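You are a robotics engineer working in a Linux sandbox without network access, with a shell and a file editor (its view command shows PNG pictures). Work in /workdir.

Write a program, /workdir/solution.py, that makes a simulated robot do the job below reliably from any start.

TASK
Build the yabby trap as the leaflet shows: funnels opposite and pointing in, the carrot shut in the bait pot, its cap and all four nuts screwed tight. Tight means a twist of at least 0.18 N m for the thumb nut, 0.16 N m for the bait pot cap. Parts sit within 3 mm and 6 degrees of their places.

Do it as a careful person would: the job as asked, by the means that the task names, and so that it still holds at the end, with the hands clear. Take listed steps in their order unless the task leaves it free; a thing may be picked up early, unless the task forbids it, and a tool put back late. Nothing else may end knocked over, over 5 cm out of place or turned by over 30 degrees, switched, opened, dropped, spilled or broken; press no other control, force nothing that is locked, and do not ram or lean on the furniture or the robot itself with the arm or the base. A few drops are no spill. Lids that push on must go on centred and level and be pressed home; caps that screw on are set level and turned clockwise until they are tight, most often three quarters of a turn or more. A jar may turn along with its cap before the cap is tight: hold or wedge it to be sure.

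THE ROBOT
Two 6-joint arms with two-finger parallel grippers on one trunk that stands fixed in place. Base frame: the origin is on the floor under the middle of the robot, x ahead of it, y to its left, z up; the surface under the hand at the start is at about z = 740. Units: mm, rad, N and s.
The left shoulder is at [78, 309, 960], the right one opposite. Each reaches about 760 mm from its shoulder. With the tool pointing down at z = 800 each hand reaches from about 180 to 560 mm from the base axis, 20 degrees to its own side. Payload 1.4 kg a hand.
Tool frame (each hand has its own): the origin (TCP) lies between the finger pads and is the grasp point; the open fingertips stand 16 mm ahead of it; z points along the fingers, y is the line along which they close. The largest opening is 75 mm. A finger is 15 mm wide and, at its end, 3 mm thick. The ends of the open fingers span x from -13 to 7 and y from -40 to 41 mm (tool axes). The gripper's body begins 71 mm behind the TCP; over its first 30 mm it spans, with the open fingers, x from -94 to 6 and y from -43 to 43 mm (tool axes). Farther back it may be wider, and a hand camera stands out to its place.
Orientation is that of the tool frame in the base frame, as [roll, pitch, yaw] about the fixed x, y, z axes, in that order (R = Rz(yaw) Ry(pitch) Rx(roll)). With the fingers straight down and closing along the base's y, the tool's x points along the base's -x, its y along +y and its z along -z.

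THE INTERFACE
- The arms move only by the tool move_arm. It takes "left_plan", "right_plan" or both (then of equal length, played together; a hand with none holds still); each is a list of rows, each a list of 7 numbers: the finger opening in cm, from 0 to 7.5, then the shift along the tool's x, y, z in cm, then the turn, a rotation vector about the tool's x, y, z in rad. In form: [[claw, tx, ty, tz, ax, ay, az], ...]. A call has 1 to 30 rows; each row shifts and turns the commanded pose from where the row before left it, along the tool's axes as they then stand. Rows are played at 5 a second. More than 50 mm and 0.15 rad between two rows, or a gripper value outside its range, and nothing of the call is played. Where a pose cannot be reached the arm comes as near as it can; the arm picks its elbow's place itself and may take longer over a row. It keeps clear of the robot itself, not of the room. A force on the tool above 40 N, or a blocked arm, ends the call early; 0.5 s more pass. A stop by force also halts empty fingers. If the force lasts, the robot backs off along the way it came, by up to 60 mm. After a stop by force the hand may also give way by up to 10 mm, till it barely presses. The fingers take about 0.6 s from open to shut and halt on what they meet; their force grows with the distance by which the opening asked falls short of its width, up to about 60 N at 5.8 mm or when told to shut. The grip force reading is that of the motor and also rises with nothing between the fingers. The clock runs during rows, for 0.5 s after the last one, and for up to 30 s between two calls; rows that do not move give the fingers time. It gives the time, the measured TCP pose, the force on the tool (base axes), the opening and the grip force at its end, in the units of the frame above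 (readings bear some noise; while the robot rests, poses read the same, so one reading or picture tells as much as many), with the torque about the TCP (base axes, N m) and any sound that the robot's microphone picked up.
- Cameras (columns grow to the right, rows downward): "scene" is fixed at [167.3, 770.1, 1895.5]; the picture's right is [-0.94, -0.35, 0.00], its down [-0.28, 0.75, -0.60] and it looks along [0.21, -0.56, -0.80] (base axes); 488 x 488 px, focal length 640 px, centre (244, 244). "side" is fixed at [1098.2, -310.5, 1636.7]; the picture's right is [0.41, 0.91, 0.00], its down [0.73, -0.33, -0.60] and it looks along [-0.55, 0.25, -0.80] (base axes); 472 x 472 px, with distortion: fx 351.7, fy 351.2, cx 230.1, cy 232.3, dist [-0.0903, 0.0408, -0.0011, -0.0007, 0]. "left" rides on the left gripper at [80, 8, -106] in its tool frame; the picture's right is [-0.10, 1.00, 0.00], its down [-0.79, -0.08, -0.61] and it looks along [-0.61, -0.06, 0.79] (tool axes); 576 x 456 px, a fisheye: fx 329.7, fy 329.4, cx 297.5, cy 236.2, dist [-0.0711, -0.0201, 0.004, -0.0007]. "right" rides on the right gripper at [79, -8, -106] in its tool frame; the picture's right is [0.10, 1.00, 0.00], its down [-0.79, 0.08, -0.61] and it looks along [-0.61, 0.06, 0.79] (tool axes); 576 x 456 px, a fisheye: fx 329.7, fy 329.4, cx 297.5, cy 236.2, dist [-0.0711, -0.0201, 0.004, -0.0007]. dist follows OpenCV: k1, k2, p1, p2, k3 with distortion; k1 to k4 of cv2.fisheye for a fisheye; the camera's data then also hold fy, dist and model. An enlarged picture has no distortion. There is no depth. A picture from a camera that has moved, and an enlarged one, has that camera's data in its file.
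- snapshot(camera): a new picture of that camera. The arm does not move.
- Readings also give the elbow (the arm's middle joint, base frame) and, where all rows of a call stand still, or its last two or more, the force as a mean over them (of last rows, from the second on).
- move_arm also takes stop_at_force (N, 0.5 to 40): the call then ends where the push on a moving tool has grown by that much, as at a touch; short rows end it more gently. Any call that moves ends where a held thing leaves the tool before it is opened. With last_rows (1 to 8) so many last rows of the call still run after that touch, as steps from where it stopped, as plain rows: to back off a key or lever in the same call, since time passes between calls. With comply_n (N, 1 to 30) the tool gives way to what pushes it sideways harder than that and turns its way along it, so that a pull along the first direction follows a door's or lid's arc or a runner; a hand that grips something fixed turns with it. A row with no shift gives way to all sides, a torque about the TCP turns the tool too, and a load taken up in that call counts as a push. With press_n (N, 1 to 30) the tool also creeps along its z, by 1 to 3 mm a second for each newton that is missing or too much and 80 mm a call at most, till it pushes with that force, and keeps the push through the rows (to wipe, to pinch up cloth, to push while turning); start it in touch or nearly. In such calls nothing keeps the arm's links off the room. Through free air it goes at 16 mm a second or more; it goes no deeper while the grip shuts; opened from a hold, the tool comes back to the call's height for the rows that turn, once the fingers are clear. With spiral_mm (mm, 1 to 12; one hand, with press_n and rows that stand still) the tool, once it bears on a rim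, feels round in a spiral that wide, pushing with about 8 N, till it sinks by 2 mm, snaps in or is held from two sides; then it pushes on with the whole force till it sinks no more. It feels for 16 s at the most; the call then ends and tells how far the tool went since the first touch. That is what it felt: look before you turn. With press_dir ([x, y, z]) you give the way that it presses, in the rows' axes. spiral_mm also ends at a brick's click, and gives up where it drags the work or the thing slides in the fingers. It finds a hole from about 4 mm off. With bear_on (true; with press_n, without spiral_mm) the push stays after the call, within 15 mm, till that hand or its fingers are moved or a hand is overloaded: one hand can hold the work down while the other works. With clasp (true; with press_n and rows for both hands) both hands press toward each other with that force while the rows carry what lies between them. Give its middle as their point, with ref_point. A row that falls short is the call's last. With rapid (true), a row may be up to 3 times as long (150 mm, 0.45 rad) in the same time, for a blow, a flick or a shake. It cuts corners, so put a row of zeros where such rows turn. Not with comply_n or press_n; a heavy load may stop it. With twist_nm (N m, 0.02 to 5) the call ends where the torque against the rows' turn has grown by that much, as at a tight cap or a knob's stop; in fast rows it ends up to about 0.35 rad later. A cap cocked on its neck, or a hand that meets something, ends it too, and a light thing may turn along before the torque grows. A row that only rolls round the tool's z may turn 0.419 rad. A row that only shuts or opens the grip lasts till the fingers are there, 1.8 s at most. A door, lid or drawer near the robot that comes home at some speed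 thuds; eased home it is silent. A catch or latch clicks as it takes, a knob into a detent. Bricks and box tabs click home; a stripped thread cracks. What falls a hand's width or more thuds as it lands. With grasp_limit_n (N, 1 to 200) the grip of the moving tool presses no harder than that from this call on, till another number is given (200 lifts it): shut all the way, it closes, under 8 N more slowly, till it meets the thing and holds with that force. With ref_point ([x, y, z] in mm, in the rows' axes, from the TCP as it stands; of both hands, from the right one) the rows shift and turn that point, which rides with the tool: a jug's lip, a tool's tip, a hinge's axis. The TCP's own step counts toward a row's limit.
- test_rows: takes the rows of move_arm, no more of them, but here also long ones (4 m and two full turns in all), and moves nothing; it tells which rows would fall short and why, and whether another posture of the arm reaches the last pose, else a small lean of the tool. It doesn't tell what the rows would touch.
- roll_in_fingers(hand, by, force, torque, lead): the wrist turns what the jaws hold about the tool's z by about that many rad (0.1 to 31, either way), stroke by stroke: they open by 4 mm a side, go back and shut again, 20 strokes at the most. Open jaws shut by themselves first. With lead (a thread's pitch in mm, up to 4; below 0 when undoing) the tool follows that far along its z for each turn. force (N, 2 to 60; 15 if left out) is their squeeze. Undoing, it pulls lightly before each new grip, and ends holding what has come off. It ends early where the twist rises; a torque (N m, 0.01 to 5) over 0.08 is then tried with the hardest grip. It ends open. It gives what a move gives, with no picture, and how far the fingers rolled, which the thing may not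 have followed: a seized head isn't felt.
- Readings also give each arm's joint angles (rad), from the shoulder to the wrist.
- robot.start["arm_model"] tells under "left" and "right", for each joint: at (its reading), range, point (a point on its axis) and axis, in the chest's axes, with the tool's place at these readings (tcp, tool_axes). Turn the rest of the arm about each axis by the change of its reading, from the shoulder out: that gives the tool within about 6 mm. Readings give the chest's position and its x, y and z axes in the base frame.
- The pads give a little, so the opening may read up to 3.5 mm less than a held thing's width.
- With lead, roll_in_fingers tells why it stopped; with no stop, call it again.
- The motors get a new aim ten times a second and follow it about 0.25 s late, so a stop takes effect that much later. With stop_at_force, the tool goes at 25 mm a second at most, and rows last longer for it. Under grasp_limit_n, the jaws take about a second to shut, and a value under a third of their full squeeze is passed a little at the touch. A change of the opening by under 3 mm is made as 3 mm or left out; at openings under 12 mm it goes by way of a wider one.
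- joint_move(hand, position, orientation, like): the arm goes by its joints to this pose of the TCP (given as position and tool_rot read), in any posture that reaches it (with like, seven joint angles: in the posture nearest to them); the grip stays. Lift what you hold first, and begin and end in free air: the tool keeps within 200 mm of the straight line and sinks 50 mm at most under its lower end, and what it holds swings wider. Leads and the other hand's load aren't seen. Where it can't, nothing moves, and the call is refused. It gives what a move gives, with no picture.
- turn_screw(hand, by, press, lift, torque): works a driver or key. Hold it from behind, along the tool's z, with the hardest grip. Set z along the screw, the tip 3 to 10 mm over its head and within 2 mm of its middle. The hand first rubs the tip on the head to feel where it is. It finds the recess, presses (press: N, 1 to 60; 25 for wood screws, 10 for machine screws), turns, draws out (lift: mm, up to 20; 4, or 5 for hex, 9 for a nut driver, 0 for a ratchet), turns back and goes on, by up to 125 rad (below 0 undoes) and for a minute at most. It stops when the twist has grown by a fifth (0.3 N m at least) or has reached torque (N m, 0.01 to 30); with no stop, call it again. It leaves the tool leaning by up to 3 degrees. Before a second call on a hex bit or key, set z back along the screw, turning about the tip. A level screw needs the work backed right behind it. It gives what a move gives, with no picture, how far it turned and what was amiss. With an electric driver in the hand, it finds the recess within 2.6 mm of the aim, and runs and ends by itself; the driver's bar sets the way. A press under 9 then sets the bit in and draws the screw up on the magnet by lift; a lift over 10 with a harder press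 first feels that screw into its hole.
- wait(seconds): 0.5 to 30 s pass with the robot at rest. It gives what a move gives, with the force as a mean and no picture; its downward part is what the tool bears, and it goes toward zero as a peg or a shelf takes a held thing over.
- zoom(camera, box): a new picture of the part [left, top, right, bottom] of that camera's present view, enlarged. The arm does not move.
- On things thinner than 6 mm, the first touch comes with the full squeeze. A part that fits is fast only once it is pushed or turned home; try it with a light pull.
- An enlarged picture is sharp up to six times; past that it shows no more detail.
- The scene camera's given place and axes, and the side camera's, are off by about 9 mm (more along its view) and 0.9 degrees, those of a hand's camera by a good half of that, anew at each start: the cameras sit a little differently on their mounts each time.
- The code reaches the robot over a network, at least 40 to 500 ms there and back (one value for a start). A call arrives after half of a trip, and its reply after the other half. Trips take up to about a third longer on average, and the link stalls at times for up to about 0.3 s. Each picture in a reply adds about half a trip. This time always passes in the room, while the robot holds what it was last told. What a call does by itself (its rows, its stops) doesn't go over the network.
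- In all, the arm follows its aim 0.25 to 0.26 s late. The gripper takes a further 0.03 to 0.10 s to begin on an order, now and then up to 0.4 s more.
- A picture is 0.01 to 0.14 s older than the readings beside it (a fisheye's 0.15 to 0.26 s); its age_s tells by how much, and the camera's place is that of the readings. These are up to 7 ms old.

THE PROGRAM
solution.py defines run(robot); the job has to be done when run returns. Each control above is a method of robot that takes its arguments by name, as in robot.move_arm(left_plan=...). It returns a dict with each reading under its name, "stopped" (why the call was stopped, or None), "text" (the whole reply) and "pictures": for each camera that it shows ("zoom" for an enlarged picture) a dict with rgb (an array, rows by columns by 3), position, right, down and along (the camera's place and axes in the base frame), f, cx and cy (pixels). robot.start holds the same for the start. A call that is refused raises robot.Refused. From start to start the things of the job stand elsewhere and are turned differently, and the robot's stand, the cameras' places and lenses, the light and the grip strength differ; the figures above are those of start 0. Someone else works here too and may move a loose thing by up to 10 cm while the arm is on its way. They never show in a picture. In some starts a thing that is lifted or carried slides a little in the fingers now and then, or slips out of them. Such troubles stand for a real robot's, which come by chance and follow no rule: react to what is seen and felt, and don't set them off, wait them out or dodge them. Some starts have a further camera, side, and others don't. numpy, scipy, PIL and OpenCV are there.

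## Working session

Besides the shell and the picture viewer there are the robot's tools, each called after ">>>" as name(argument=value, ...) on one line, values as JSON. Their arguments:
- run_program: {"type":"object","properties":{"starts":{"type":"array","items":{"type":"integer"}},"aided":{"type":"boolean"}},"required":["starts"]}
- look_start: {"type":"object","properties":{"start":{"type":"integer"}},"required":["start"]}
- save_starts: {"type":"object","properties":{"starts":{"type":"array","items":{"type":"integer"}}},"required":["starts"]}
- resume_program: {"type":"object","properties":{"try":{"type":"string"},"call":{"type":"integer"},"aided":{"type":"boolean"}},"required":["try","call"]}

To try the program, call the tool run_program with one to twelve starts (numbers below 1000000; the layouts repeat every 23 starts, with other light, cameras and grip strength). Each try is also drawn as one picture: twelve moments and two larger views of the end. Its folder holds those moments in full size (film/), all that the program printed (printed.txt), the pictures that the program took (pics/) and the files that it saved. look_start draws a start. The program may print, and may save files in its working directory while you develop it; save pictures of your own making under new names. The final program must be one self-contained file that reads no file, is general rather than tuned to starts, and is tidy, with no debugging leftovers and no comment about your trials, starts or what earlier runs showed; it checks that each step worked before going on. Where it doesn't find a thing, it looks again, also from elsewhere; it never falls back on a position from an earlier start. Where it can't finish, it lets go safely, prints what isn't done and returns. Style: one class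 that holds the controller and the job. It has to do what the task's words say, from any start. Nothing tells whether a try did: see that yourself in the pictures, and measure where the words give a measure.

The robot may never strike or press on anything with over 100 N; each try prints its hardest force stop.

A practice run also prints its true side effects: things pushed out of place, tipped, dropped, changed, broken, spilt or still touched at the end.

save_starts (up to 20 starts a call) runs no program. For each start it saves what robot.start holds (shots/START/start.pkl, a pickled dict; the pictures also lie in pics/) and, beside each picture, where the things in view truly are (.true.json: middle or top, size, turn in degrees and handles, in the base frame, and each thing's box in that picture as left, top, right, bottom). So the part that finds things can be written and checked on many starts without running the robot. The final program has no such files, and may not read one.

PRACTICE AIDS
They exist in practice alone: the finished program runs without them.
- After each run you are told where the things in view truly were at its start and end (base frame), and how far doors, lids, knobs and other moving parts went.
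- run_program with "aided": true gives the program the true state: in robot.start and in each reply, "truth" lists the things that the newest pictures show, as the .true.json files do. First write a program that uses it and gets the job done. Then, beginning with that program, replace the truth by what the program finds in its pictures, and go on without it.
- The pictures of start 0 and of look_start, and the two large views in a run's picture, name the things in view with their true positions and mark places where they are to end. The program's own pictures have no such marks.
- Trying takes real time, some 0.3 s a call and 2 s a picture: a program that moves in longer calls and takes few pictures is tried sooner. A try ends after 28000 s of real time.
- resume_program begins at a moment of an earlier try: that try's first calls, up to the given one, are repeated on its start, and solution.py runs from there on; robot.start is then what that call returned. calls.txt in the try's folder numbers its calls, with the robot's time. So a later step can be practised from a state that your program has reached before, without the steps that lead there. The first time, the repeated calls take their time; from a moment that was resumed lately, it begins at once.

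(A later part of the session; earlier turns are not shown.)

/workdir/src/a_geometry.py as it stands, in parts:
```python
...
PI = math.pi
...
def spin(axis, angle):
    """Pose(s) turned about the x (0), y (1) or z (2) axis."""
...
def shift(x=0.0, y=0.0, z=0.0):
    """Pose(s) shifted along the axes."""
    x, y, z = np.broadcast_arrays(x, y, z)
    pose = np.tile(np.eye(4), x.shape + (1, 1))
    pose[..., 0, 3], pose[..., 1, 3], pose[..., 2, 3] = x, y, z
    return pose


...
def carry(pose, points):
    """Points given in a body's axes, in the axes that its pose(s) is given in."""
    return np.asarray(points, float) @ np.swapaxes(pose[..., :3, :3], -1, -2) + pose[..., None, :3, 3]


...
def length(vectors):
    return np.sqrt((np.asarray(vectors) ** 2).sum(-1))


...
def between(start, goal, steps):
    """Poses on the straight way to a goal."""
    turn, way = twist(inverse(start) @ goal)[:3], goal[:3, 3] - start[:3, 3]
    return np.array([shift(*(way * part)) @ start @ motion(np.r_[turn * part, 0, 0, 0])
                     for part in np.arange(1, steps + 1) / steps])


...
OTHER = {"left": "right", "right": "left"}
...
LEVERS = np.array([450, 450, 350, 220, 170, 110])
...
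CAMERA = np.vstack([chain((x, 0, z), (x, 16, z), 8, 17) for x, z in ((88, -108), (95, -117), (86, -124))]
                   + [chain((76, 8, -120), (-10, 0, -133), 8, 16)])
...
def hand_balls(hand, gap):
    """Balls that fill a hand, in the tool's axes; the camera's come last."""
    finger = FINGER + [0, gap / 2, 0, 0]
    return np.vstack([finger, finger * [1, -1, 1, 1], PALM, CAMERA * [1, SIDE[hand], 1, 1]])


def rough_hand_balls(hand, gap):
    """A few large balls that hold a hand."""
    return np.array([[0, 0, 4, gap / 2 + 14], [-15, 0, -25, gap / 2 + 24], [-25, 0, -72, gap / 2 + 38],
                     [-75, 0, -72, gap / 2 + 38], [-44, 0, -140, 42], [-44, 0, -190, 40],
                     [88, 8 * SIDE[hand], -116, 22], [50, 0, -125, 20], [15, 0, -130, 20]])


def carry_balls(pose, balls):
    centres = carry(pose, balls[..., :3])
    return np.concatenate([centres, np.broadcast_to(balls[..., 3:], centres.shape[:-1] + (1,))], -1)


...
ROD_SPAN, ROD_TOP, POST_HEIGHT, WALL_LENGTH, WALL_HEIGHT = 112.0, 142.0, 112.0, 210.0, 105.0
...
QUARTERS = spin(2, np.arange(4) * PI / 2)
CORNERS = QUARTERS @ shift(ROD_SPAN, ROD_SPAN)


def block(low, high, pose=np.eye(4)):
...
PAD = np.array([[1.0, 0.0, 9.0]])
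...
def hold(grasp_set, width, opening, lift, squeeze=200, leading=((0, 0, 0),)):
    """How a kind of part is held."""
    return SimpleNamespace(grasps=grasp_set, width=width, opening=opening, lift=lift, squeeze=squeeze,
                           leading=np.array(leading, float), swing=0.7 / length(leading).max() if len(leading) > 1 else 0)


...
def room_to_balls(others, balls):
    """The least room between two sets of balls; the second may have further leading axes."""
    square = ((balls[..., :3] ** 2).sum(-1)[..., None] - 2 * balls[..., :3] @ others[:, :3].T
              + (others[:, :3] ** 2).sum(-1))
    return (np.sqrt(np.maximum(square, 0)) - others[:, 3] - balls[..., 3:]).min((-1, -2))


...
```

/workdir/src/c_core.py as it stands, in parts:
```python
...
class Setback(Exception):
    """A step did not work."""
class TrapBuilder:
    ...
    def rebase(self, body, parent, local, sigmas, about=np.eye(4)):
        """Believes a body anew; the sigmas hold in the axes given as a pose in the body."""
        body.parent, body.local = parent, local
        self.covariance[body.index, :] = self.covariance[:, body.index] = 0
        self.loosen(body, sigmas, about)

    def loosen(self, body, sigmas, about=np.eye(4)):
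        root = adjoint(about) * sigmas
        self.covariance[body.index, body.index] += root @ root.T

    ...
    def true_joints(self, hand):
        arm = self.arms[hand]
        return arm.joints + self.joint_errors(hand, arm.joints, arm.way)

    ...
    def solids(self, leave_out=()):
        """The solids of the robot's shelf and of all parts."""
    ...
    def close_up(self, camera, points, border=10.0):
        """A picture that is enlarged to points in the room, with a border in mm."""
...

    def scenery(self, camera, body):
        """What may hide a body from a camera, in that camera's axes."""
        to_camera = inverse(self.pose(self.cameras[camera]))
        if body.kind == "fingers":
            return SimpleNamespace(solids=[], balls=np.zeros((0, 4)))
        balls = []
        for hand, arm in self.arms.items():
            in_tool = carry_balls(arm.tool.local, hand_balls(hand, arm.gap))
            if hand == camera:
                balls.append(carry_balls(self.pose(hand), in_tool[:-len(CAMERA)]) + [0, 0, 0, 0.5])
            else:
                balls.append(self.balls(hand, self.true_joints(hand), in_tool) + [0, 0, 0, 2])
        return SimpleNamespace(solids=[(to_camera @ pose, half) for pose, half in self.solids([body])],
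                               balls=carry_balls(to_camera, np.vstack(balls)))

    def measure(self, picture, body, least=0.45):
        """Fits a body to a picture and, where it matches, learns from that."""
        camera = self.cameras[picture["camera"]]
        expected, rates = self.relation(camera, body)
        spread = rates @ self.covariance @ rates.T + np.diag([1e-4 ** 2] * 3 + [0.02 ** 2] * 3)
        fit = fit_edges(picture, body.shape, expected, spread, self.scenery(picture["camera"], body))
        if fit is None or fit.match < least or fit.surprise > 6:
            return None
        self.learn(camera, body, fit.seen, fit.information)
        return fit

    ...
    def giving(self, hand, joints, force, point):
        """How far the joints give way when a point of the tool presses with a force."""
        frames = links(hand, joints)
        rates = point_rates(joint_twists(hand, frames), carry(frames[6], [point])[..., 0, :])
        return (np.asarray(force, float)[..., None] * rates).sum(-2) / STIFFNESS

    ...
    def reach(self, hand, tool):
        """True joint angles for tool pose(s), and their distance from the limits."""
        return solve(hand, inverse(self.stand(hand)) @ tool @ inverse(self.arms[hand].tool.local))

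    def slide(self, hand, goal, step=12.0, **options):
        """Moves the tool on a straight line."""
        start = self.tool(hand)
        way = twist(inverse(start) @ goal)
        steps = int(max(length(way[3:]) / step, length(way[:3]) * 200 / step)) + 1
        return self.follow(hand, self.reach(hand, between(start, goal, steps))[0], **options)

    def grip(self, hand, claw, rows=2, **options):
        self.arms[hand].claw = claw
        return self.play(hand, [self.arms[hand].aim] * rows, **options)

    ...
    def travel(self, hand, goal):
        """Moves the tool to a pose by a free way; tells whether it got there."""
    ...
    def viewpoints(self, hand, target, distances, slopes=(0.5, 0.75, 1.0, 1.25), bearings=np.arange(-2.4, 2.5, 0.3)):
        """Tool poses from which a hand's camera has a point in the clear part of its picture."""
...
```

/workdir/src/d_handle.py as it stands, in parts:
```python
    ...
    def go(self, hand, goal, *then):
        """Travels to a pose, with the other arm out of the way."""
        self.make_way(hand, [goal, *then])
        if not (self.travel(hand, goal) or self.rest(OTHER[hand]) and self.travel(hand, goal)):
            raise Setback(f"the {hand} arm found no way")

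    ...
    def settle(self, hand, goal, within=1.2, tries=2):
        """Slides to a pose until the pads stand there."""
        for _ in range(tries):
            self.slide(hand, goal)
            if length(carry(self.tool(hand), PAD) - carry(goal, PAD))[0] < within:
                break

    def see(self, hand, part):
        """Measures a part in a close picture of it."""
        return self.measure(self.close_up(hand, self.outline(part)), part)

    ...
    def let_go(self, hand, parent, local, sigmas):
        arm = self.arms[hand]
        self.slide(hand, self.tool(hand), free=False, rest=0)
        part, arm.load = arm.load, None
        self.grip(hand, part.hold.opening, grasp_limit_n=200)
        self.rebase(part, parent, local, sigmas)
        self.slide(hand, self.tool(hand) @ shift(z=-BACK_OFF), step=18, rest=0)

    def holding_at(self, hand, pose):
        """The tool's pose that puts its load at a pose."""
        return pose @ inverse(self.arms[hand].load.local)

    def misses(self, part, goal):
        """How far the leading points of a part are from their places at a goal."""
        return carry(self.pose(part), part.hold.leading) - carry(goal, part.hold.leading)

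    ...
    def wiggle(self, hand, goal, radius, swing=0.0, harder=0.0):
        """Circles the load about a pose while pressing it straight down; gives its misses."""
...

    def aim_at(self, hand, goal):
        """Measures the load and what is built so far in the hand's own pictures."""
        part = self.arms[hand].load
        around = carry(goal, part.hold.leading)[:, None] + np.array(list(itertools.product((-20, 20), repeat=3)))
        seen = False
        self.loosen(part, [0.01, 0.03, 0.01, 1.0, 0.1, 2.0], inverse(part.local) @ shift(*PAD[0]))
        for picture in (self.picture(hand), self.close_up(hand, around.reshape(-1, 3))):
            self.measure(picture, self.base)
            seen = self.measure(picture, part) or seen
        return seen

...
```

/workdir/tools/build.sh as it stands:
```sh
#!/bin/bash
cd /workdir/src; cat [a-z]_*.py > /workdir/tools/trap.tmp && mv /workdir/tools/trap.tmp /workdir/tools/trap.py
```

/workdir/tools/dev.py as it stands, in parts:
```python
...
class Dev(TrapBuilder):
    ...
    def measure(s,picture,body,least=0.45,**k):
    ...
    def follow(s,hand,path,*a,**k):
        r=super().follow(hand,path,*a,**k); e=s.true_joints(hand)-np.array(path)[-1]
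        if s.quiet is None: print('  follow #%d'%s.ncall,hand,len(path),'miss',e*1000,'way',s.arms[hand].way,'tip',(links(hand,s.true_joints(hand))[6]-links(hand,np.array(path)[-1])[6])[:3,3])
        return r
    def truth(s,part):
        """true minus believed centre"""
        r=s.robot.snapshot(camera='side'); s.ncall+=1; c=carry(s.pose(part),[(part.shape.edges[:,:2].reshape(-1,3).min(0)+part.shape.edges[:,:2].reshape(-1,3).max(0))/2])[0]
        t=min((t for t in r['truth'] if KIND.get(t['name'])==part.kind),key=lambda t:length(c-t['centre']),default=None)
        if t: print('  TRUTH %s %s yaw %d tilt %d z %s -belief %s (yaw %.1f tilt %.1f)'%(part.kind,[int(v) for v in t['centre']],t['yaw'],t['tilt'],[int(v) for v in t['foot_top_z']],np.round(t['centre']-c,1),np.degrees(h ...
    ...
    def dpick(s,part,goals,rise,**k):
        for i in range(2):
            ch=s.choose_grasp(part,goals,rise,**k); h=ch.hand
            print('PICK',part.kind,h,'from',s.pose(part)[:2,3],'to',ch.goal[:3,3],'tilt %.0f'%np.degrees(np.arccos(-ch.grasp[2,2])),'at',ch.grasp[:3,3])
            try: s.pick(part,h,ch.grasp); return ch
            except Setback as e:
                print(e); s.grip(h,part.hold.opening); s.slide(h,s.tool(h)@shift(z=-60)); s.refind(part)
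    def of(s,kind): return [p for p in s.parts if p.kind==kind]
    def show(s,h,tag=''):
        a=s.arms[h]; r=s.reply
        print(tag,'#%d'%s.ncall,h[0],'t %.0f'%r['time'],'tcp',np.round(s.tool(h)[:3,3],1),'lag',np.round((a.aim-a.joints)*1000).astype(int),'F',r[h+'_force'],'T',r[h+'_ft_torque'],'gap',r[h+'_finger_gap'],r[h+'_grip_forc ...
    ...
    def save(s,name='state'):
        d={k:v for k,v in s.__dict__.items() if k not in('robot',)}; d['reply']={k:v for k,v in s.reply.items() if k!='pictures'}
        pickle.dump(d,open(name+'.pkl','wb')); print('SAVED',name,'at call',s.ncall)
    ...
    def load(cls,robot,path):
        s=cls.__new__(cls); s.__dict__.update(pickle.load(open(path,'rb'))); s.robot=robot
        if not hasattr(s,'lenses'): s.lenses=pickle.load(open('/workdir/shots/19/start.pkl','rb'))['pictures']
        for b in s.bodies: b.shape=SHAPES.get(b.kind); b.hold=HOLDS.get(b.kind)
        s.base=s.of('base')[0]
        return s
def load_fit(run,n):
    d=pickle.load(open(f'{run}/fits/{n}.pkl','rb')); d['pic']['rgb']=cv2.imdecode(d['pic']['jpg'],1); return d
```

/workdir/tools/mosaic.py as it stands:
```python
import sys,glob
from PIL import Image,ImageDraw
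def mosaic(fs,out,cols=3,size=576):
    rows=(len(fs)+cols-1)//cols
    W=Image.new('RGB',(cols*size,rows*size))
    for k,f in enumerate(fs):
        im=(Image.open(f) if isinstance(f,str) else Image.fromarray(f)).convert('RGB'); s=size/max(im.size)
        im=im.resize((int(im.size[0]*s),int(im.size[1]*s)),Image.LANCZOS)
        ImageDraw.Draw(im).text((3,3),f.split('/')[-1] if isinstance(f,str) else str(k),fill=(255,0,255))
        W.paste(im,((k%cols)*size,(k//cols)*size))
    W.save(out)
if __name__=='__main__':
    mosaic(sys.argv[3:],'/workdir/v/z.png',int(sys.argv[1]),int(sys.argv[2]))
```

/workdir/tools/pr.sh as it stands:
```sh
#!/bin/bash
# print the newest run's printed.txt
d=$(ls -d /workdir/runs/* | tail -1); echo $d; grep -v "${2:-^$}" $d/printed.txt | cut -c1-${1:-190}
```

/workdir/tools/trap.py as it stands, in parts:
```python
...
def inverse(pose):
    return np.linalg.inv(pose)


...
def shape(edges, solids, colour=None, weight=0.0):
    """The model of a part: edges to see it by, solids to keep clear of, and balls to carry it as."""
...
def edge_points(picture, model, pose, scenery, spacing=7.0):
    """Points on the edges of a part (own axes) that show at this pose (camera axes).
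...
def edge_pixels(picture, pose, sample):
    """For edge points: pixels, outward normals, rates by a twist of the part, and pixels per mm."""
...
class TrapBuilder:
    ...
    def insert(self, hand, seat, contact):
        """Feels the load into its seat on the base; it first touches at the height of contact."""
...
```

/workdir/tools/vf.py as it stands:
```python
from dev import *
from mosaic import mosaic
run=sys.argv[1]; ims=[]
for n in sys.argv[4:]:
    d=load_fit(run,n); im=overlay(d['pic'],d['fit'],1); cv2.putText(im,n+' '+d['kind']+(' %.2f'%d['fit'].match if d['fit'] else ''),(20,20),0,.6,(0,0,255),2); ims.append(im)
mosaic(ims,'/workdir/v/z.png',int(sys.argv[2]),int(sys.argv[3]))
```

View /workdir/v/z.png

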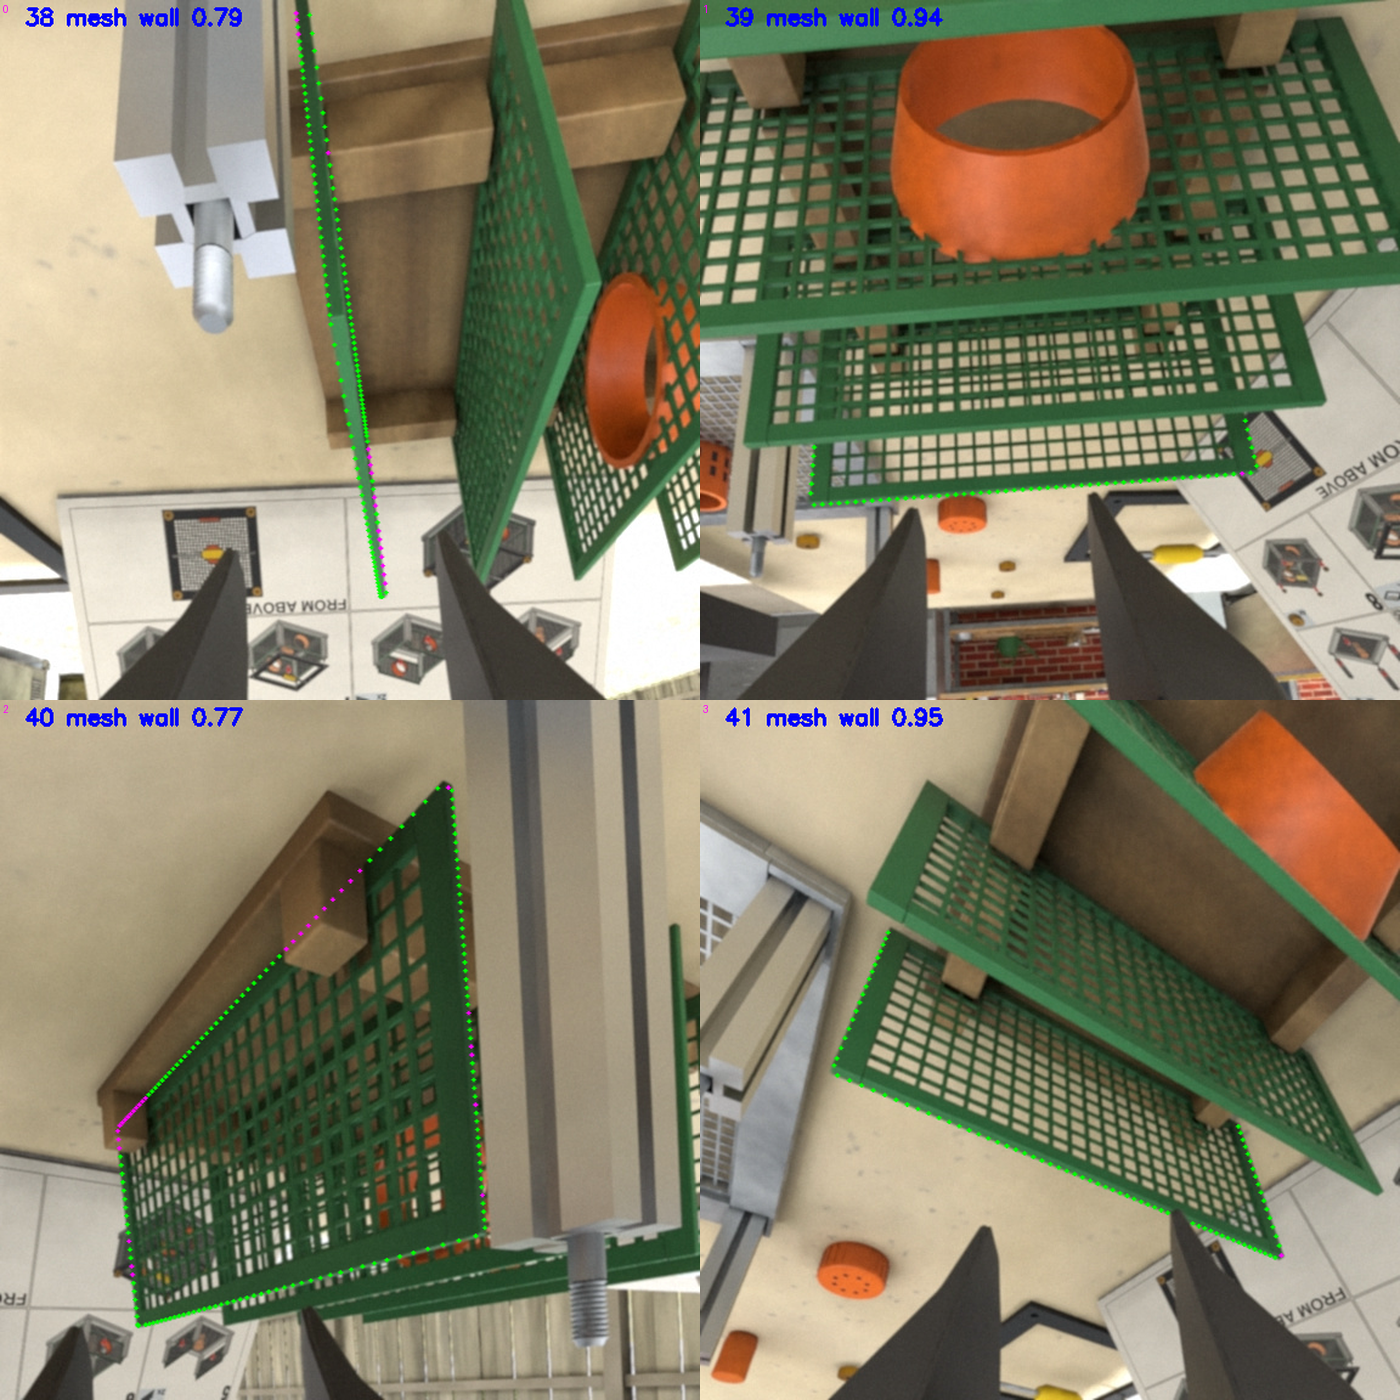

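```bash
cd /workdir/tools; cat > /tmp/tri.py <<'E'
import sys; sys.path.insert(0,'/workdir/tools')
from dev import *
run='/workdir/runs/022_start19'
def ray(n,u,v,size=700):
    d=load_fit(run,n); p=d['pic']; s=max(p['rgb'].shape[:2])/size
    r=np.array([(u*s-p['cx'])/p['f'],(v*s-p['cy'])/p['f'],1]); T=inverse(d['fit'].pose)
    return T[:3,3],T[:3,:3]@r
def hit(n,u,v,ax,val):
    o,r=ray(n,u,v); return o+r*(val-o[ax])/r[ax]
print('board corner bottom',hit(40,328,92,2,-8),'top',hit(40,330,118,2,0))
print('board far corner bottom',hit(40,97,388,2,-8))
print('block near wall face top',hit(40,367,240,1,-1.75),hit(40,367,240,1,-2.5))
z=hit(40,367,240,1,-2.5)[2]
for uv in ((332,277),(285,250),(318,213)): print(hit(40,*uv,2,z))
print(hit(38,492,170,1,52),hit(38,490,122,1,52),hit(38,683,105,1,115))
E
python3 /tmp/tri.py; sed -n '/--- 19/,/--- 20/p;/--- 22/,/--- 23/p' ../v/layouts.txt; cat ../shots/22/pics/000_scene.true.json | head -50
```

```text
board corner bottom [-85.71 -19.1   -8.  ] top [-87.3  -20.74   0.  ]
board far corner bottom [ 81.03 -20.65  -8.  ]
block near wall face top [-78.12  -1.75  18.62] [-78.82  -2.5   19.25]
[-62.54  -0.84  19.25]
[-67.19 -21.68  19.25]
[-81.76 -22.14  19.25]
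[-69.86  52.    24.31] [-77.24  52.    14.69] [-67.41 115.     8.75]
--- 19
   yabby trap base [(301, 7, -177)]
   corner post [(362, 451, -102), (420, 386, -99), (465, 511, -89), (354, 334, -70)]
   mesh wall [(556, 143, 2), (554, 197, 2)]
   funnel wall [(551, 260, 2), (550, 314, 2)]
   carrot chunk [(428, -336, -105)]
   top rim [(767, -253, -5)]
   thumb nut [(344, -422, 110), (302, -204, 41), (543, -369, -108), (521, -574, -37)]
   bait pot cap [(497, -134, -16)]
--- 20
--- 22
   yabby trap base [(411, 402, -41)]
   corner post [(-20, 568, -61), (40, 547, -61), (-25, 627, -81), (94, 700, -63)]
   mesh wall [(254, 525, 44), (216, 564, 44)]
   funnel wall [(172, 610, 44), (135, 648, 44)]
   carrot chunk [(391, -82, 70)]
   top rim [(592, 165, -48)]
   thumb nut [(279, 213, -79), (273, 121, 49), (476, 44, 28), (247, 161, 159)]
   bait pot cap [(665, -51, 80)]
--- 23
{"time_s": 0.0, "things": [{"name": "yabby trap base", "centre": [411.0, 402.0, 811.0], "size": [254.0, 254.0, 142.0], "yaw": -41.0, "tilt": 0, "foot_top_z": [740.0, 882.0], "box": [139, 155, 242, 266]}, {"name": "corner post", "centre": [-20.0, 568.0, 796.0], "size": [22.0, 22.0, 112.0], "yaw": -61.0, "tilt": 0, "foot_top_z": [740.0, 852.0], "box": [113, 337, 140, 385]}, {"name": "mesh wall", "centre": [254.0, 525.0, 800.0], "size": [210.0, 4.0, 105.0], "yaw": 44.0, "tilt": 2, "foot_top_z": [748.0, 853.0], "box": [122, 222, 191, 293]}, {"name": "corner post", "centre": [40.0, 547.0, 796.0], "size": [22.0, 22.0, 112.0], "yaw": -61.0, "tilt": 0, "foot_top_z": [740.0, 852.0], "box": [128, 310, 153, 357]}, {"name": "mesh wall", "centre": [216.0, 564.0, 800.0], "size": [210.0, 4.0, 105.0], "yaw": 44.0, "tilt": 2, "foot_top_z": [748.0, 853.0], "box": [103, 233, 174, 307]}, {"name": "corner post", "centre": [-25.0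, 627.0, 796.0], "size": [22.0, 22.0, 112.0], "yaw": -81.0, "tilt": 0, "foot_top_z": [740.0, 852.0], "box": [80, 343, 108, 390]}, {"name": "funnel wall", "centre": [172.0, 610.0, 800.0], "size": [210.0, 22.0, 105.0], "yaw": 44.0, "tilt": 2, "foot_top_z": [747.0, 853.0], "box": [83, 246, 156, 323]}, {"name": "corner post", "centre": [94.0, 700.0, 796.0], "size": [22.0, 22.0, 112.0], "yaw": -63.0, "tilt": 0, "foot_top_z": [740.0, 852.0], "box": [51, 296, 80, 342]}, {"name": "funnel wall", "centre": [135.0, 648.0, 800.0], "size": [210.0, 22.0, 105.0], "yaw": 44.0, "tilt": 2, "foot_top_z": [747.0, 853.0], "box": [62, 259, 135, 339]}, {"name": "carrot chunk", "centre": [391.0, -82.0, 764.0], "size": [30.0, 30.0, 49.0], "yaw": 70.0, "tilt": 0, "foot_top_z": [740.0, 789.0], "box": [376, 205, 390, 225]}, {"name": "top rim", "centre": [592.0, 165.0, 764.0], "size": [250.0, 250.0, 49.0], "yaw": -48.0, "tilt": 0, "foot_top_z": [740.0, 789.0], "box": [224, 159, 338, 223]}, {"name": "thumb nut", "centre": [279.0, 213.0, 746.0], "size": [26.0, 26.0, 13.0], "yaw": -79.0, "tilt": 0, "foot_top_z": [740.0, 753.0]}, {"name": "thumb nut", "centre": [273.0, 121.0, 746.0], "size": [26.0, 26.0, 13.0], "yaw": 49.0, "tilt": 0, "foot_top_z": [740.0, 753.0], "box": [316, 249, 326, 253]}, {"name": "thumb nut", "centre": [476.0, 44.0, 746.0], "size": [26.0, 26.0, 13.0], "yaw": 28.0, "tilt": 0, "foot_top_z": [740.0, 753.0], "box": [325, 201, 334, 209]}, {"name": "thumb nut", "centre": [247.0, 161.0, 746.0], "size": [26.0, 26.0, 13.0], "yaw": 159.0, "tilt": 0, "foot_top_z": [740.0, 753.0]}, {"name": "bait pot cap", "centre": [665.0, -51.0, 752.0], "size": [52.0, 52.0, 25.0], "yaw": 80.0, "tilt": 0, "foot_top_z": [740.0, 765.0], "box": [334, 160, 352, 175]}]}
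```

```bash
cd /workdir; python3 - <<'E'
import re
p='src/c_core.py'; s=open(p).read()
old=s[s.index('    def scenery(self'):s.index('    def measure(self')]
new='''    def scenery(self, camera, body, eye):
        """What may hide a body from a camera at a pose, in that camera's axes."""
        to_camera = inverse(eye)
        if body.kind == "fingers":
            return SimpleNamespace(solids=[], balls=np.zeros((0, 4)))
        balls = []
        for hand, arm in self.arms.items():
            in_tool = hand_balls(hand, arm.gap)
            if hand == camera:
                balls.append(carry_balls(inverse(self.cameras[hand].local), in_tool[:-len(CAMERA)]) + [0, 0, 0, 0.5])
            else:
                in_room = self.balls(hand, self.true_joints(hand), carry_balls(arm.tool.local, in_tool))
                balls.append(carry_balls(to_camera, in_room) + [0, 0, 0, 2])
        return SimpleNamespace(solids=[(to_camera @ pose, half) for pose, half in self.solids([body])],
                               balls=np.vstack(balls))

    def insight(self, hand, tool, body):
        """How much a picture that a hand takes at a pose would tell about a body."""
        eye = tool @ self.cameras[hand].local
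        pose = inverse(eye) @ self.pose(body)
        sample = edge_points(self.lenses[hand], body.shape, pose, self.scenery(hand, body, eye), 12.0)
        _, normals, rates, _ = edge_pixels(self.lenses[hand], pose, sample)
        across = np.einsum("ni,nij->nj", normals, rates) * [0.01, 0.01, 0.01, 1, 1, 1]
        return np.linalg.slogdet(np.eye(6) + across.T @ across)[1]

'''
s=s.replace(old,new)
s=s.replace('self.scenery(picture["camera"], body))','self.scenery(picture["camera"], body, self.pose(camera)))')
open(p,'w').write(s)
p='src/d_handle.py'; s=open(p).read()
old=s[s.index('    def aim_at(self'):]
new='''    def view(self, hand, bodies, target, distances, keep_clear=()):
        """Takes a hand's camera to where it learns most about bodies, clear of some poses of the other hand."""
        other = OTHER[hand]
        tools, joints = self.viewpoints(hand, target, distances)
        for tool in keep_clear:
            coming = self.balls(other, self.reach(other, tool)[0], rough_hand_balls(other, 40))
            good = room_to_balls(coming, self.balls(hand, joints, rough_hand_balls(hand, 75))) > 25
            tools, joints = tools[good], joints[good]
        few = self.random.permutation(len(tools))[:45]
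        merit = [sum(self.insight(hand, tools[k], body) for body in bodies)
                 - length((joints[k] - self.true_joints(hand)) * LEVERS) / 400 for k in few]
        self.arms[hand].claw = 75.0
        return any(self.travel(hand, tools[k]) for k in few[np.argsort(merit)[::-1][:4]])

    def aim_at(self, hand, goal, cameras):
        """Measures the load and what is built round its goal."""
        part = self.arms[hand].load
        leading = carry(goal, part.hold.leading)
        around = leading[:, None] + np.array(list(itertools.product((-20, 20), repeat=3)))
        guides = [post for post in self.parts if post.kind == "post" and post.done and "wall" in part.kind
                  and length(leading[:, :2] - self.pose(post)[:2, 3]).min() < 20]
        seen = False
        self.loosen(part, [0.01, 0.03, 0.01, 1.0, 0.1, 2.0], inverse(part.local) @ shift(*PAD[0]))
        for camera in cameras:
            pictures = [self.picture(camera)]
            pictures += [self.close_up(camera, points) for points in around[:2]]
            for picture in pictures:
                for body in (self.base, *guides):
                    self.measure(picture, body)
                seen = self.measure(picture, part) or seen
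        return seen

    def lower(self, hand, goal):
        """Lets a load that has found its way sink to its goal, in short steps so that it cannot bind hard."""
        part = self.arms[hand].load
        for _ in range(10):
            above = self.misses(part, goal)[:, 2].mean()
            step = shift(z=max(above - 25, 0)) @ goal
            path = self.reach(hand, self.holding_at(hand, between(shift(z=above) @ goal, step, 3)))[0]
            self.follow(hand, path, free=False, push=self.giving(hand, path, (0, 0, -1.5), part.local[:3, 3]))
            print('  lower', self.misses(part, step).ravel())
            if above < 25:
                break
            if self.misses(part, step)[:, 2].mean() > 5:
                print('  stuck', self.wiggle(hand, step, 1.5).ravel())

    def insert(self, hand, seat, contact):
        """Feels the load into its seat on the base; it first touches at the height of contact."""
        part, cameras = self.arms[hand].load, [hand]

        def at(height):
            return self.pose(self.base) @ shift(z=height - seat[2, 3]) @ seat

        self.go(hand, self.holding_at(hand, at(contact + 25)), self.holding_at(hand, at(seat[2, 3])))
        if part.hold.swing and self.view(OTHER[hand], (part, self.base), at(contact)[:3, 3], (230, 290, 350),
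                                         self.holding_at(hand, np.array([at(contact), at(seat[2, 3])]))):
            cameras.append(OTHER[hand])
        for _ in range(4):
            self.settle(hand, self.holding_at(hand, at(contact + 11)), 3)
            self.aim_at(hand, at(contact), cameras)
            self.slide(hand, self.holding_at(hand, at(contact - 2)), step=4, free=False)
            print('  landed', self.misses(part, at(contact)).ravel())
            for radius in (0, 2, 3.5, 5):
                miss = self.wiggle(hand, at(contact), radius, part.hold.swing * radius)
                print('  wiggle', radius, miss.ravel())
                if miss[:, 2].max() < -4.5:
                    break
            if len(cameras) > 1:
                self.aim_at(hand, at(contact), cameras[1:])
                miss = self.misses(part, at(contact))
                print('  seen', miss.ravel())
            if miss[:, 2].max() < -4.5 and length(miss[:, :2]).max() < 6:
                break
            self.slide(hand, shift(z=12 - miss[:, 2].min()) @ self.tool(hand), step=8, rest=0, free=False)
        else:
            raise Setback(f"the {part.kind} did not go in")
        self.grip(hand, 0.0, grasp_limit_n=14)
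        self.lower(hand, at(seat[2, 3]))
        for radius in (0, 1.5, 3):
            miss = self.wiggle(hand, at(seat[2, 3]), radius, 0.02 * radius * (not part.hold.swing), 2.0)
            print('  seat', radius, miss.ravel())
            if miss[:, 2].max() < 2.5:
                break
'''
s=s.replace(old,new); open(p,'w').write(s)
p='src/a_geometry.py'; s=open(p).read()
s=s.replace('CORNERS = QUARTERS @ shift(ROD_SPAN, ROD_SPAN)\n','CORNERS = QUARTERS @ shift(ROD_SPAN, ROD_SPAN)\nSLOTS = QUARTERS @ shift(0, -ROD_SPAN, 16)\n')
open(p,'w').write(s)
E
tools/build.sh; cat > solution.py <<'E'
import sys; sys.path.insert(0,'/workdir/tools')
from dev import *
def run(robot):
    np.set_printoptions(precision=1)
    s=Dev.load(robot,'/workdir/runs/022_start19/posts.pkl'); base=s.base; s.nfit=0
    for p in s.of('post'): p.done=True; s.rebase(p,base,min((c@shift(z=10)@q for c in CORNERS for q in QUARTERS),key=lambda m:abs(m-p.local).sum()),[.004,.004,.03,.4,.4,.3])
    s.loosen(base,[1e-4,1e-4,.04,8,8,.01])
    for h in ('left',):
        s.view(h,[base],s.pose(base)[:3,3]+[0,0,50],(300,350)); s.measure(s.picture(h),base)
    s.truth(base)
    slots=sorted([m for m in SLOTS if abs((s.pose(base)@m)[0,1])>.7],key=lambda m:-(s.pose(base)@m)[0,3])
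    for w,slot in zip(sorted(s.of('mesh wall'),key=lambda p:s.pose(p)[1,3]),slots):
        seats=[slot,slot@spin(2,PI)]
        ch=s.dpick(w,s.pose(base)@seats,125); h=ch.hand
        seat=min(seats,key=lambda m:abs(s.pose(base)@m-ch.goal).sum())
        s.truth(w)
        s.insert(h,seat,122); s.show(h); s.truth(w)
        s.let_go(h,base,seat,[.004,.004,.004,.6,.6,3]); s.see(OTHER[h],w); s.truth(w); w.done=True
        s.truth(base)
    s.save('mesh')
E
cd /tmp; python3 /workdir/tools/mock0.py 19 2>&1 | tail -20
```

```text
  wiggle 2 [-144.8  281.6   59.1 -150.   281.7   69.3]
  wiggle 3.5 [-141.5  286.4   57.1 -142.2  286.5   64.7]
  wiggle 5 [-139.3  284.9   56.  -139.3  285.1   64.6]
  seen [-139.3  284.9   56.  -139.3  285.1   64.6]
  landed [-148.6  262.9   51.5 -147.5  263.6   67.9]
  wiggle 0 [-156.   270.    48.9 -157.4  270.2   59.8]
  wiggle 2 [-155.3  271.5   55.6 -159.6  271.8   67.9]
  wiggle 3.5 [-151.9  276.4   53.6 -151.5  276.6   63.2]
  wiggle 5 [-149.7  274.8   52.5 -148.7  275.1   63.2]
  seen [-149.7  274.8   52.5 -148.7  275.1   63.2]
Traceback (most recent call last):
  File "/workdir/tools/mock0.py", line 52, in <module>
    runpy.run_path('/workdir/solution.py')['run'](Mock(int(sys.argv[1])))
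    ~~~~~~~~~~~~~~~~~~~~~~~~~~~~~~~~~~~~~~~~~~~~~^^^^^^^^^^^^^^^^^^^^^^^^
  File "/workdir/solution.py", line 17, in run
    s.insert(h,seat,122); s.show(h); s.truth(w)
    ~~~~~~~~^^^^^^^^^^^^
  File "/workdir/tools/trap.py", line 1220, in insert
    raise Setback(f"the {part.kind} did not go in")
trap.Setback: the mesh wall did not go in
```

>>> resume_program(try="022_start19", call=116, aided=true)

```text
start 19: the program ran to its end; ended at 348 s after 71 calls; force stops 0; side effects: none; picture: runs/023_start19/film.png
truly, at the start (base frame, mm): yabby trap base middle [301.0, 7.0, 811.0], turned -177.0 degrees; corner post middle [362.0, 451.0, 796.0], turned -102.0 degrees; mesh wall middle [556.0, 143.0, 800.0], turned 2.0 degrees; corner post middle [420.0, 386.0, 796.0], turned -99.0 degrees; mesh wall middle [554.0, 197.0, 800.0], turned 2.0 degrees; corner post middle [465.0, 511.0, 796.0], turned -89.0 degrees; funnel wall middle [551.0, 260.0, 800.0], turned 2.0 degrees; corner post middle [354.0, 334.0, 796.0], turned -70.0 degrees; funnel wall middle [550.0, 314.0, 800.0], turned 2.0 degrees; carrot chunk middle [428.0, -336.0, 764.0], turned -105.0 degrees; top rim middle [767.0, -253.0, 764.0], turned -5.0 degrees; thumb nut middle [344.0, -422.0, 746.0], turned 110.0 degrees; thumb nut middle [302.0, -204.0, 746.0], turned 41.0 degrees; thumb nut middle [543.0, -369.0, 746.0], turned -108.0 degrees; thumb nut middle [521.0, -574.0, 746.0], turned -37.0 degrees; bait pot cap middle [497.0, -134.0, 752.0], turned -16.0 degrees
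truly, at the end (base frame, mm): yabby trap base middle [307.0, 12.0, 811.0], turned 180.0 degrees; corner post middle [418.0, -100.0, 806.0], turned -178.0 degrees; mesh wall middle [417.0, 11.0, 808.0], turned -90.0 degrees; corner post middle [195.0, 125.0, 806.0], turned -91.0 degrees; mesh wall middle [195.0, 11.0, 808.0], turned -90.0 degrees; corner post middle [418.0, 124.0, 806.0], turned -92.0 degrees; funnel wall middle [551.0, 260.0, 800.0], turned 2.0 degrees; corner post middle [195.0, -100.0, 806.0], turned -89.0 degrees; funnel wall middle [550.0, 314.0, 800.0], turned 2.0 degrees; carrot chunk middle [428.0, -336.0, 764.0], turned -105.0 degrees; top rim middle [767.0, -253.0, 764.0], turned -5.0 degrees; thumb nut middle [344.0, -422.0, 746.0], turned 110.0 degrees; thumb nut middle [302.0, -204.0, 746.0], turned 41.0 degrees; thumb nut middle [543.0, -369.0, 746.0], turned -108.0 degrees; thumb nut middle [521.0, -574.0, 746.0], turned -37.0 degrees; bait pot cap middle [497.0, -134.0, 752.0], turned -16.0 degrees
 0.1)
  TRUTH base [307, 12, 811] yaw 180 tilt 0 z [740, 882] -belief [ 1.2 -0.3 -0. ] (yaw 179.7 tilt 0.0)
PICK mesh wall left from [554. 197.] to [193.8  12.9 756. ] tilt 20 at [ -2.1   0.  104.8]
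  fit 41 pic 159 left mesh wall OK match 0.82 n 142 surprise 1.8 move [-2.4 -0.  -0.1  0.  -2.6 -0.1] (0.09s)
  fit 42 pic 162 left mesh wall OK match 0.69 n 98 surprise 1.9 move [-0.   0.2 -0.2 -0.3 -0.8 -1.1] (0.06s)
  TRUTH mesh wall [553, 196, 843] yaw 2 tilt 2 z [790, 896] -belief [-0.3 -0.4  0.8] (yaw 1.9 tilt 2.6)
  fit 43 pic 169 left base OK match 0.82 n 110 surprise 1.3 move [-0.1  0.   0.1 -0.7 -0.8 -0.1] (0.01s)
  fit 44 pic 169 left post REJECTED none (0.00s)
  fit 45 pic 169 left post OK match 0.83 n 37 surprise 1.3 move [-0.  -0.1 -0.1 -0.   0.5 -0.1] (0.01s)
  fit 46 pic 169 left mesh wall OK match 0.85 n 51 surprise 0.7 move [-0.1  0.4  0.1 -0.9 -0.5  0.8] (0.03s)
  fit 47 pic 170 left base OK match 0.98 n 115 surprise 1.5 move [0.  0.  0.  0.1 0.1 0.2] (0.02s)
  fit 48 pic 170 left post REJECTED none (0.00s)
  fit 49 pic 170 left post OK match 0.90 n 71 surprise 2.5 move [0.1 0.  0.  0.1 0.5 0.1] (0.01s)
  fit 50 pic 170 left mesh wall OK match 0.96 n 151 surprise 0.9 move [ 0.1 -0.4 -0.   0.7  0.1  0. ] (0.01s)
  fit 51 pic 171 left base OK match 0.97 n 47 surprise 0.5 move [-0.  0. -0.  0.  0.  0.] (0.02s)
  fit 52 pic 171 left post REJECTED none (0.00s)
  fit 53 pic 171 left post OK match 0.84 n 153 surprise 1.6 move [-0.  -0.   0.2  0.1  0.2  0. ] (0.01s)
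  fit 54 pic 171 left mesh wall OK match 0.99 n 179 surprise 0.9 move [-0.  -0.  -0.   0.1 -0.  -0.1] (0.06s)
  landed [ 1.5 -1.9 -0.2  1.8 -1.9  0.4]
  wiggle 0 [-0.4  3.2 -0.5 -0.1  3.2 -3. ]
  wiggle 2 [  0.5   2.3  -8.7   0.6   2.4 -13.8]
  lower [-0.3  1.4 -1.4  0.8  1.4 -3.6]
  lower [-0.   1.2 -0.8 -0.1  1.2 -2. ]
  lower [-0.1  1.6 -0.5 -0.   1.6 -2.2]
  lower [0.7 0.1 0.5 0.6 0.1 0. ]
  seat 0 [ 0.   0.4  0.3 -0.4  0.4 -0.9]
 #180 l t 342 tcp [193.9  15.3 858.9] lag [-6 31 21 20 -1 -6] F [1.1, -0.5, 6.6] T [0.07, 0.04, -0.03] gap 3.3 16.2
  TRUTH mesh wall [195, 12, 808] yaw -90 tilt 0 z [756, 861] -belief [ 1.2 -1.3 -0.2] (yaw -90.4 tilt 0.4)
  fit 55 pic 185 right mesh wall OK match 0.94 n 13 surprise 1.2 move [ 0.  -0.1  0.3  0.4  1.2 -0.1] (0.07s)
  TRUTH mesh wall [195, 11, 808] yaw -90 tilt 0 z [756, 861] -belief [ 0.5 -2.2 -0.9] (yaw -90.0 tilt 0.0)
  TRUTH base [307, 12, 811] yaw 180 tilt 0 z [740, 882] -belief [ 0.7 -0.7  0. ] (yaw 179.8 tilt 0.0)
SAVED mesh at call 187
```

```bash
cd /workdir; tools/pr.sh 150 | head -75 | grep -v "post \(OK\|REJ\)"; python3 tools/vf.py runs/023_start19 3 500 $(grep "mesh wall" runs/023_start19/printed.txt | grep fit | awk '{print $2}' | head -9)
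```

```text
/workdir/runs/023_start19
  fit 1 pic 119 left base OK match 0.70 n 293 surprise 2.0 move [-0.1 -0.  -2.7 -4.7 -4.1 -0.8] (0.25s)
  TRUTH base [307, 12, 811] yaw 180 tilt 0 z [740, 882] -belief [1.6 0.3 0. ] (yaw 179.6 tilt 0.0)
PICK mesh wall left from [556. 143.] to [417.4  10.8 756. ] tilt 30 at [ -3.6   0.  104.3]
  fit 2 pic 123 left mesh wall OK match 0.82 n 129 surprise 2.4 move [-2.4  0.3 -0.1 -0.7 -2.8 -1.7] (0.06s)
  fit 3 pic 125 left mesh wall OK match 0.74 n 91 surprise 1.7 move [-0.1  0.2 -0.  -0.3 -0.4 -0.8] (0.03s)
  TRUTH mesh wall [555, 143, 843] yaw 2 tilt 3 z [790, 897] -belief [0.2 0.  1.2] (yaw 1.8 tilt 2.6)
  fit 4 pic 133 left base OK match 0.82 n 113 surprise 0.8 move [-0.1 -0.   0.  -0.1 -0.3 -0.4] (0.02s)
  fit 7 pic 133 left mesh wall OK match 0.89 n 51 surprise 1.4 move [-0.4  2.4 -0.3 -4.2 -1.  -0.6] (0.05s)
  fit 8 pic 134 left base OK match 0.92 n 301 surprise 2.5 move [ 0.1  0.   0.1 -0.4 -0.3  0.3] (0.02s)
  fit 11 pic 134 left mesh wall OK match 0.95 n 148 surprise 2.6 move [ 0.2 -0.6  0.1  1.   0.3 -0.3] (0.01s)
  fit 12 pic 135 left base OK match 0.95 n 63 surprise 0.9 move [-0. -0.  0. -0.  0.  0.] (0.01s)
  fit 15 pic 135 left mesh wall OK match 0.93 n 221 surprise 4.0 move [ 0.  -0.9  0.2  1.8  0.2  1.4] (0.06s)
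  fit 16 pic 136 right base OK match 0.88 n 156 surprise 1.2 move [ 0.  -0.  -0.1 -0.9 -0.4  0.9] (0.17s)
  fit 19 pic 136 right mesh wall OK match 0.58 n 74 surprise 3.5 move [-0.  -0.9  0.   0.2  0.2  0.3] (0.03s)
  fit 20 pic 137 right base OK match 0.76 n 26 surprise 1.4 move [-0.   0.1  0.   0.  -0.   0.2] (0.01s)
  fit 23 pic 137 right mesh wall REJECTED match 0.25 n 80 surprise 1.3 move [ 0.1 -0.1  0.   0.  -0.2 -0. ] (0.01s)
  fit 24 pic 138 right base OK match 0.75 n 181 surprise 1.7 move [-0.  -0.1  0.  -0.1 -0.2 -0.1] (0.02s)
  fit 27 pic 138 right mesh wall REJECTED match 0.43 n 50 surprise 2.0 move [ 0.  -0.1  0.   0.4 -0.   0. ] (0.01s)
  landed [ 1.6 -1.8 -0.8  1.2 -1.8  0.3]
  wiggle 0 [-3.5  4.  -2.7 -3.5  4.  -5.2]
  wiggle 2 [ -2.1   2.4 -10.8  -3.1   2.5 -14. ]
  fit 28 pic 142 right base OK match 0.90 n 151 surprise 0.6 move [ 0.  -0.  -0.  -0.1  0.1 -0.1] (0.02s)
  fit 31 pic 142 right mesh wall OK match 0.85 n 68 surprise 4.3 move [ 2.2 -0.3  0.2 -0.3  4.5 -1. ] (0.04s)
  fit 32 pic 143 right base OK match 0.63 n 21 surprise 1.8 move [-0.  -0.  -0.  -0.1 -0.   0.1] (0.02s)
  fit 35 pic 143 right mesh wall OK match 0.59 n 89 surprise 2.4 move [-0.3  0.2  0.1 -0.3 -0.4 -0.1] (0.05s)
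  fit 36 pic 144 right base OK match 0.78 n 171 surprise 1.1 move [-0.  -0.   0.   0.   0.1  0. ] (0.02s)
  fit 39 pic 144 right mesh wall OK match 0.98 n 51 surprise 2.3 move [-0.1  0.2  0.2  0.   0.1 -0.1] (0.01s)
  seen [  1.2   3.  -11.9   1.9   3.  -15.2]
  lower [ 0.9  2.6 -3.2  1.8  2.6 -4. ]
  lower [ 0.7  1.9 -0.6  1.3  1.9 -1.4]
  lower [ 0.5  0.9 -0.1  0.6  0.9 -0.9]
  lower [ 1.   1.5 -0.3  1.4  1.5 -1.6]
  seat 0 [ 0.5  2.3 -2.2  1.4  2.3 -3.4]
 #150 l t 295 tcp [419.1  14.9 859.7] lag [ 0 20 10 20 11 -9] F [3.3, -2.7, 1.8] T [0.09, -0.01, 0.07] gap 3.0 16.5
  TRUTH mesh wall [418, 11, 808] yaw -90 tilt 1 z [756, 861] -belief [-0.8 -2.6  2.3] (yaw -90.1 tilt 0.3)
  fit 40 pic 155 right mesh wall OK match 0.80 n 54 surprise 0.6 move [ 0.   0.1 -0.1 -0.  -0.  -1.2] (0.06s)
  TRUTH mesh wall [417, 11, 808] yaw -90 tilt 0 z [756, 861] -belief [-0.8 -0.5  0.6] (yaw -90.4 tilt 0.1)
  TRUTH base [307, 12, 811] yaw 180 tilt 0 z [740, 882] -belief [ 1.2 -0.3 -0. ] (yaw 179.7 tilt 0.0)
PICK mesh wall left from [554. 197.] to [193.8  12.9 756. ] tilt 20 at [ -2.1   0.  104.8]
  fit 41 pic 159 left mesh wall OK match 0.82 n 142 surprise 1.8 move [-2.4 -0.  -0.1  0.  -2.6 -0.1] (0.09s)
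  fit 42 pic 162 left mesh wall OK match 0.69 n 98 surprise 1.9 move [-0.   0.2 -0.2 -0.3 -0.8 -1.1] (0.06s)
  TRUTH mesh wall [553, 196, 843] yaw 2 tilt 2 z [790, 896] -belief [-0.3 -0.4  0.8] (yaw 1.9 tilt 2.6)
  fit 43 pic 169 left base OK match 0.82 n 110 surprise 1.3 move [-0.1  0.   0.1 -0.7 -0.8 -0.1] (0.01s)
  fit 46 pic 169 left mesh wall OK match 0.85 n 51 surprise 0.7 move [-0.1  0.4  0.1 -0.9 -0.5  0.8] (0.03s)
  fit 47 pic 170 left base OK match 0.98 n 115 surprise 1.5 move [0.  0.  0.  0.1 0.1 0.2] (0.02s)
  fit 50 pic 170 left mesh wall OK match 0.96 n 151 surprise 0.9 move [ 0.1 -0.4 -0.   0.7  0.1  0. ] (0.01s)
  fit 51 pic 171 left base OK match 0.97 n 47 surprise 0.5 move [-0.  0. -0.  0.  0.  0.] (0.02s)
  fit 54 pic 171 left mesh wall OK match 0.99 n 179 surprise 0.9 move [-0.  -0.  -0.   0.1 -0.  -0.1] (0.06s)
  landed [ 1.5 -1.9 -0.2  1.8 -1.9  0.4]
  wiggle 0 [-0.4  3.2 -0.5 -0.1  3.2 -3. ]
```

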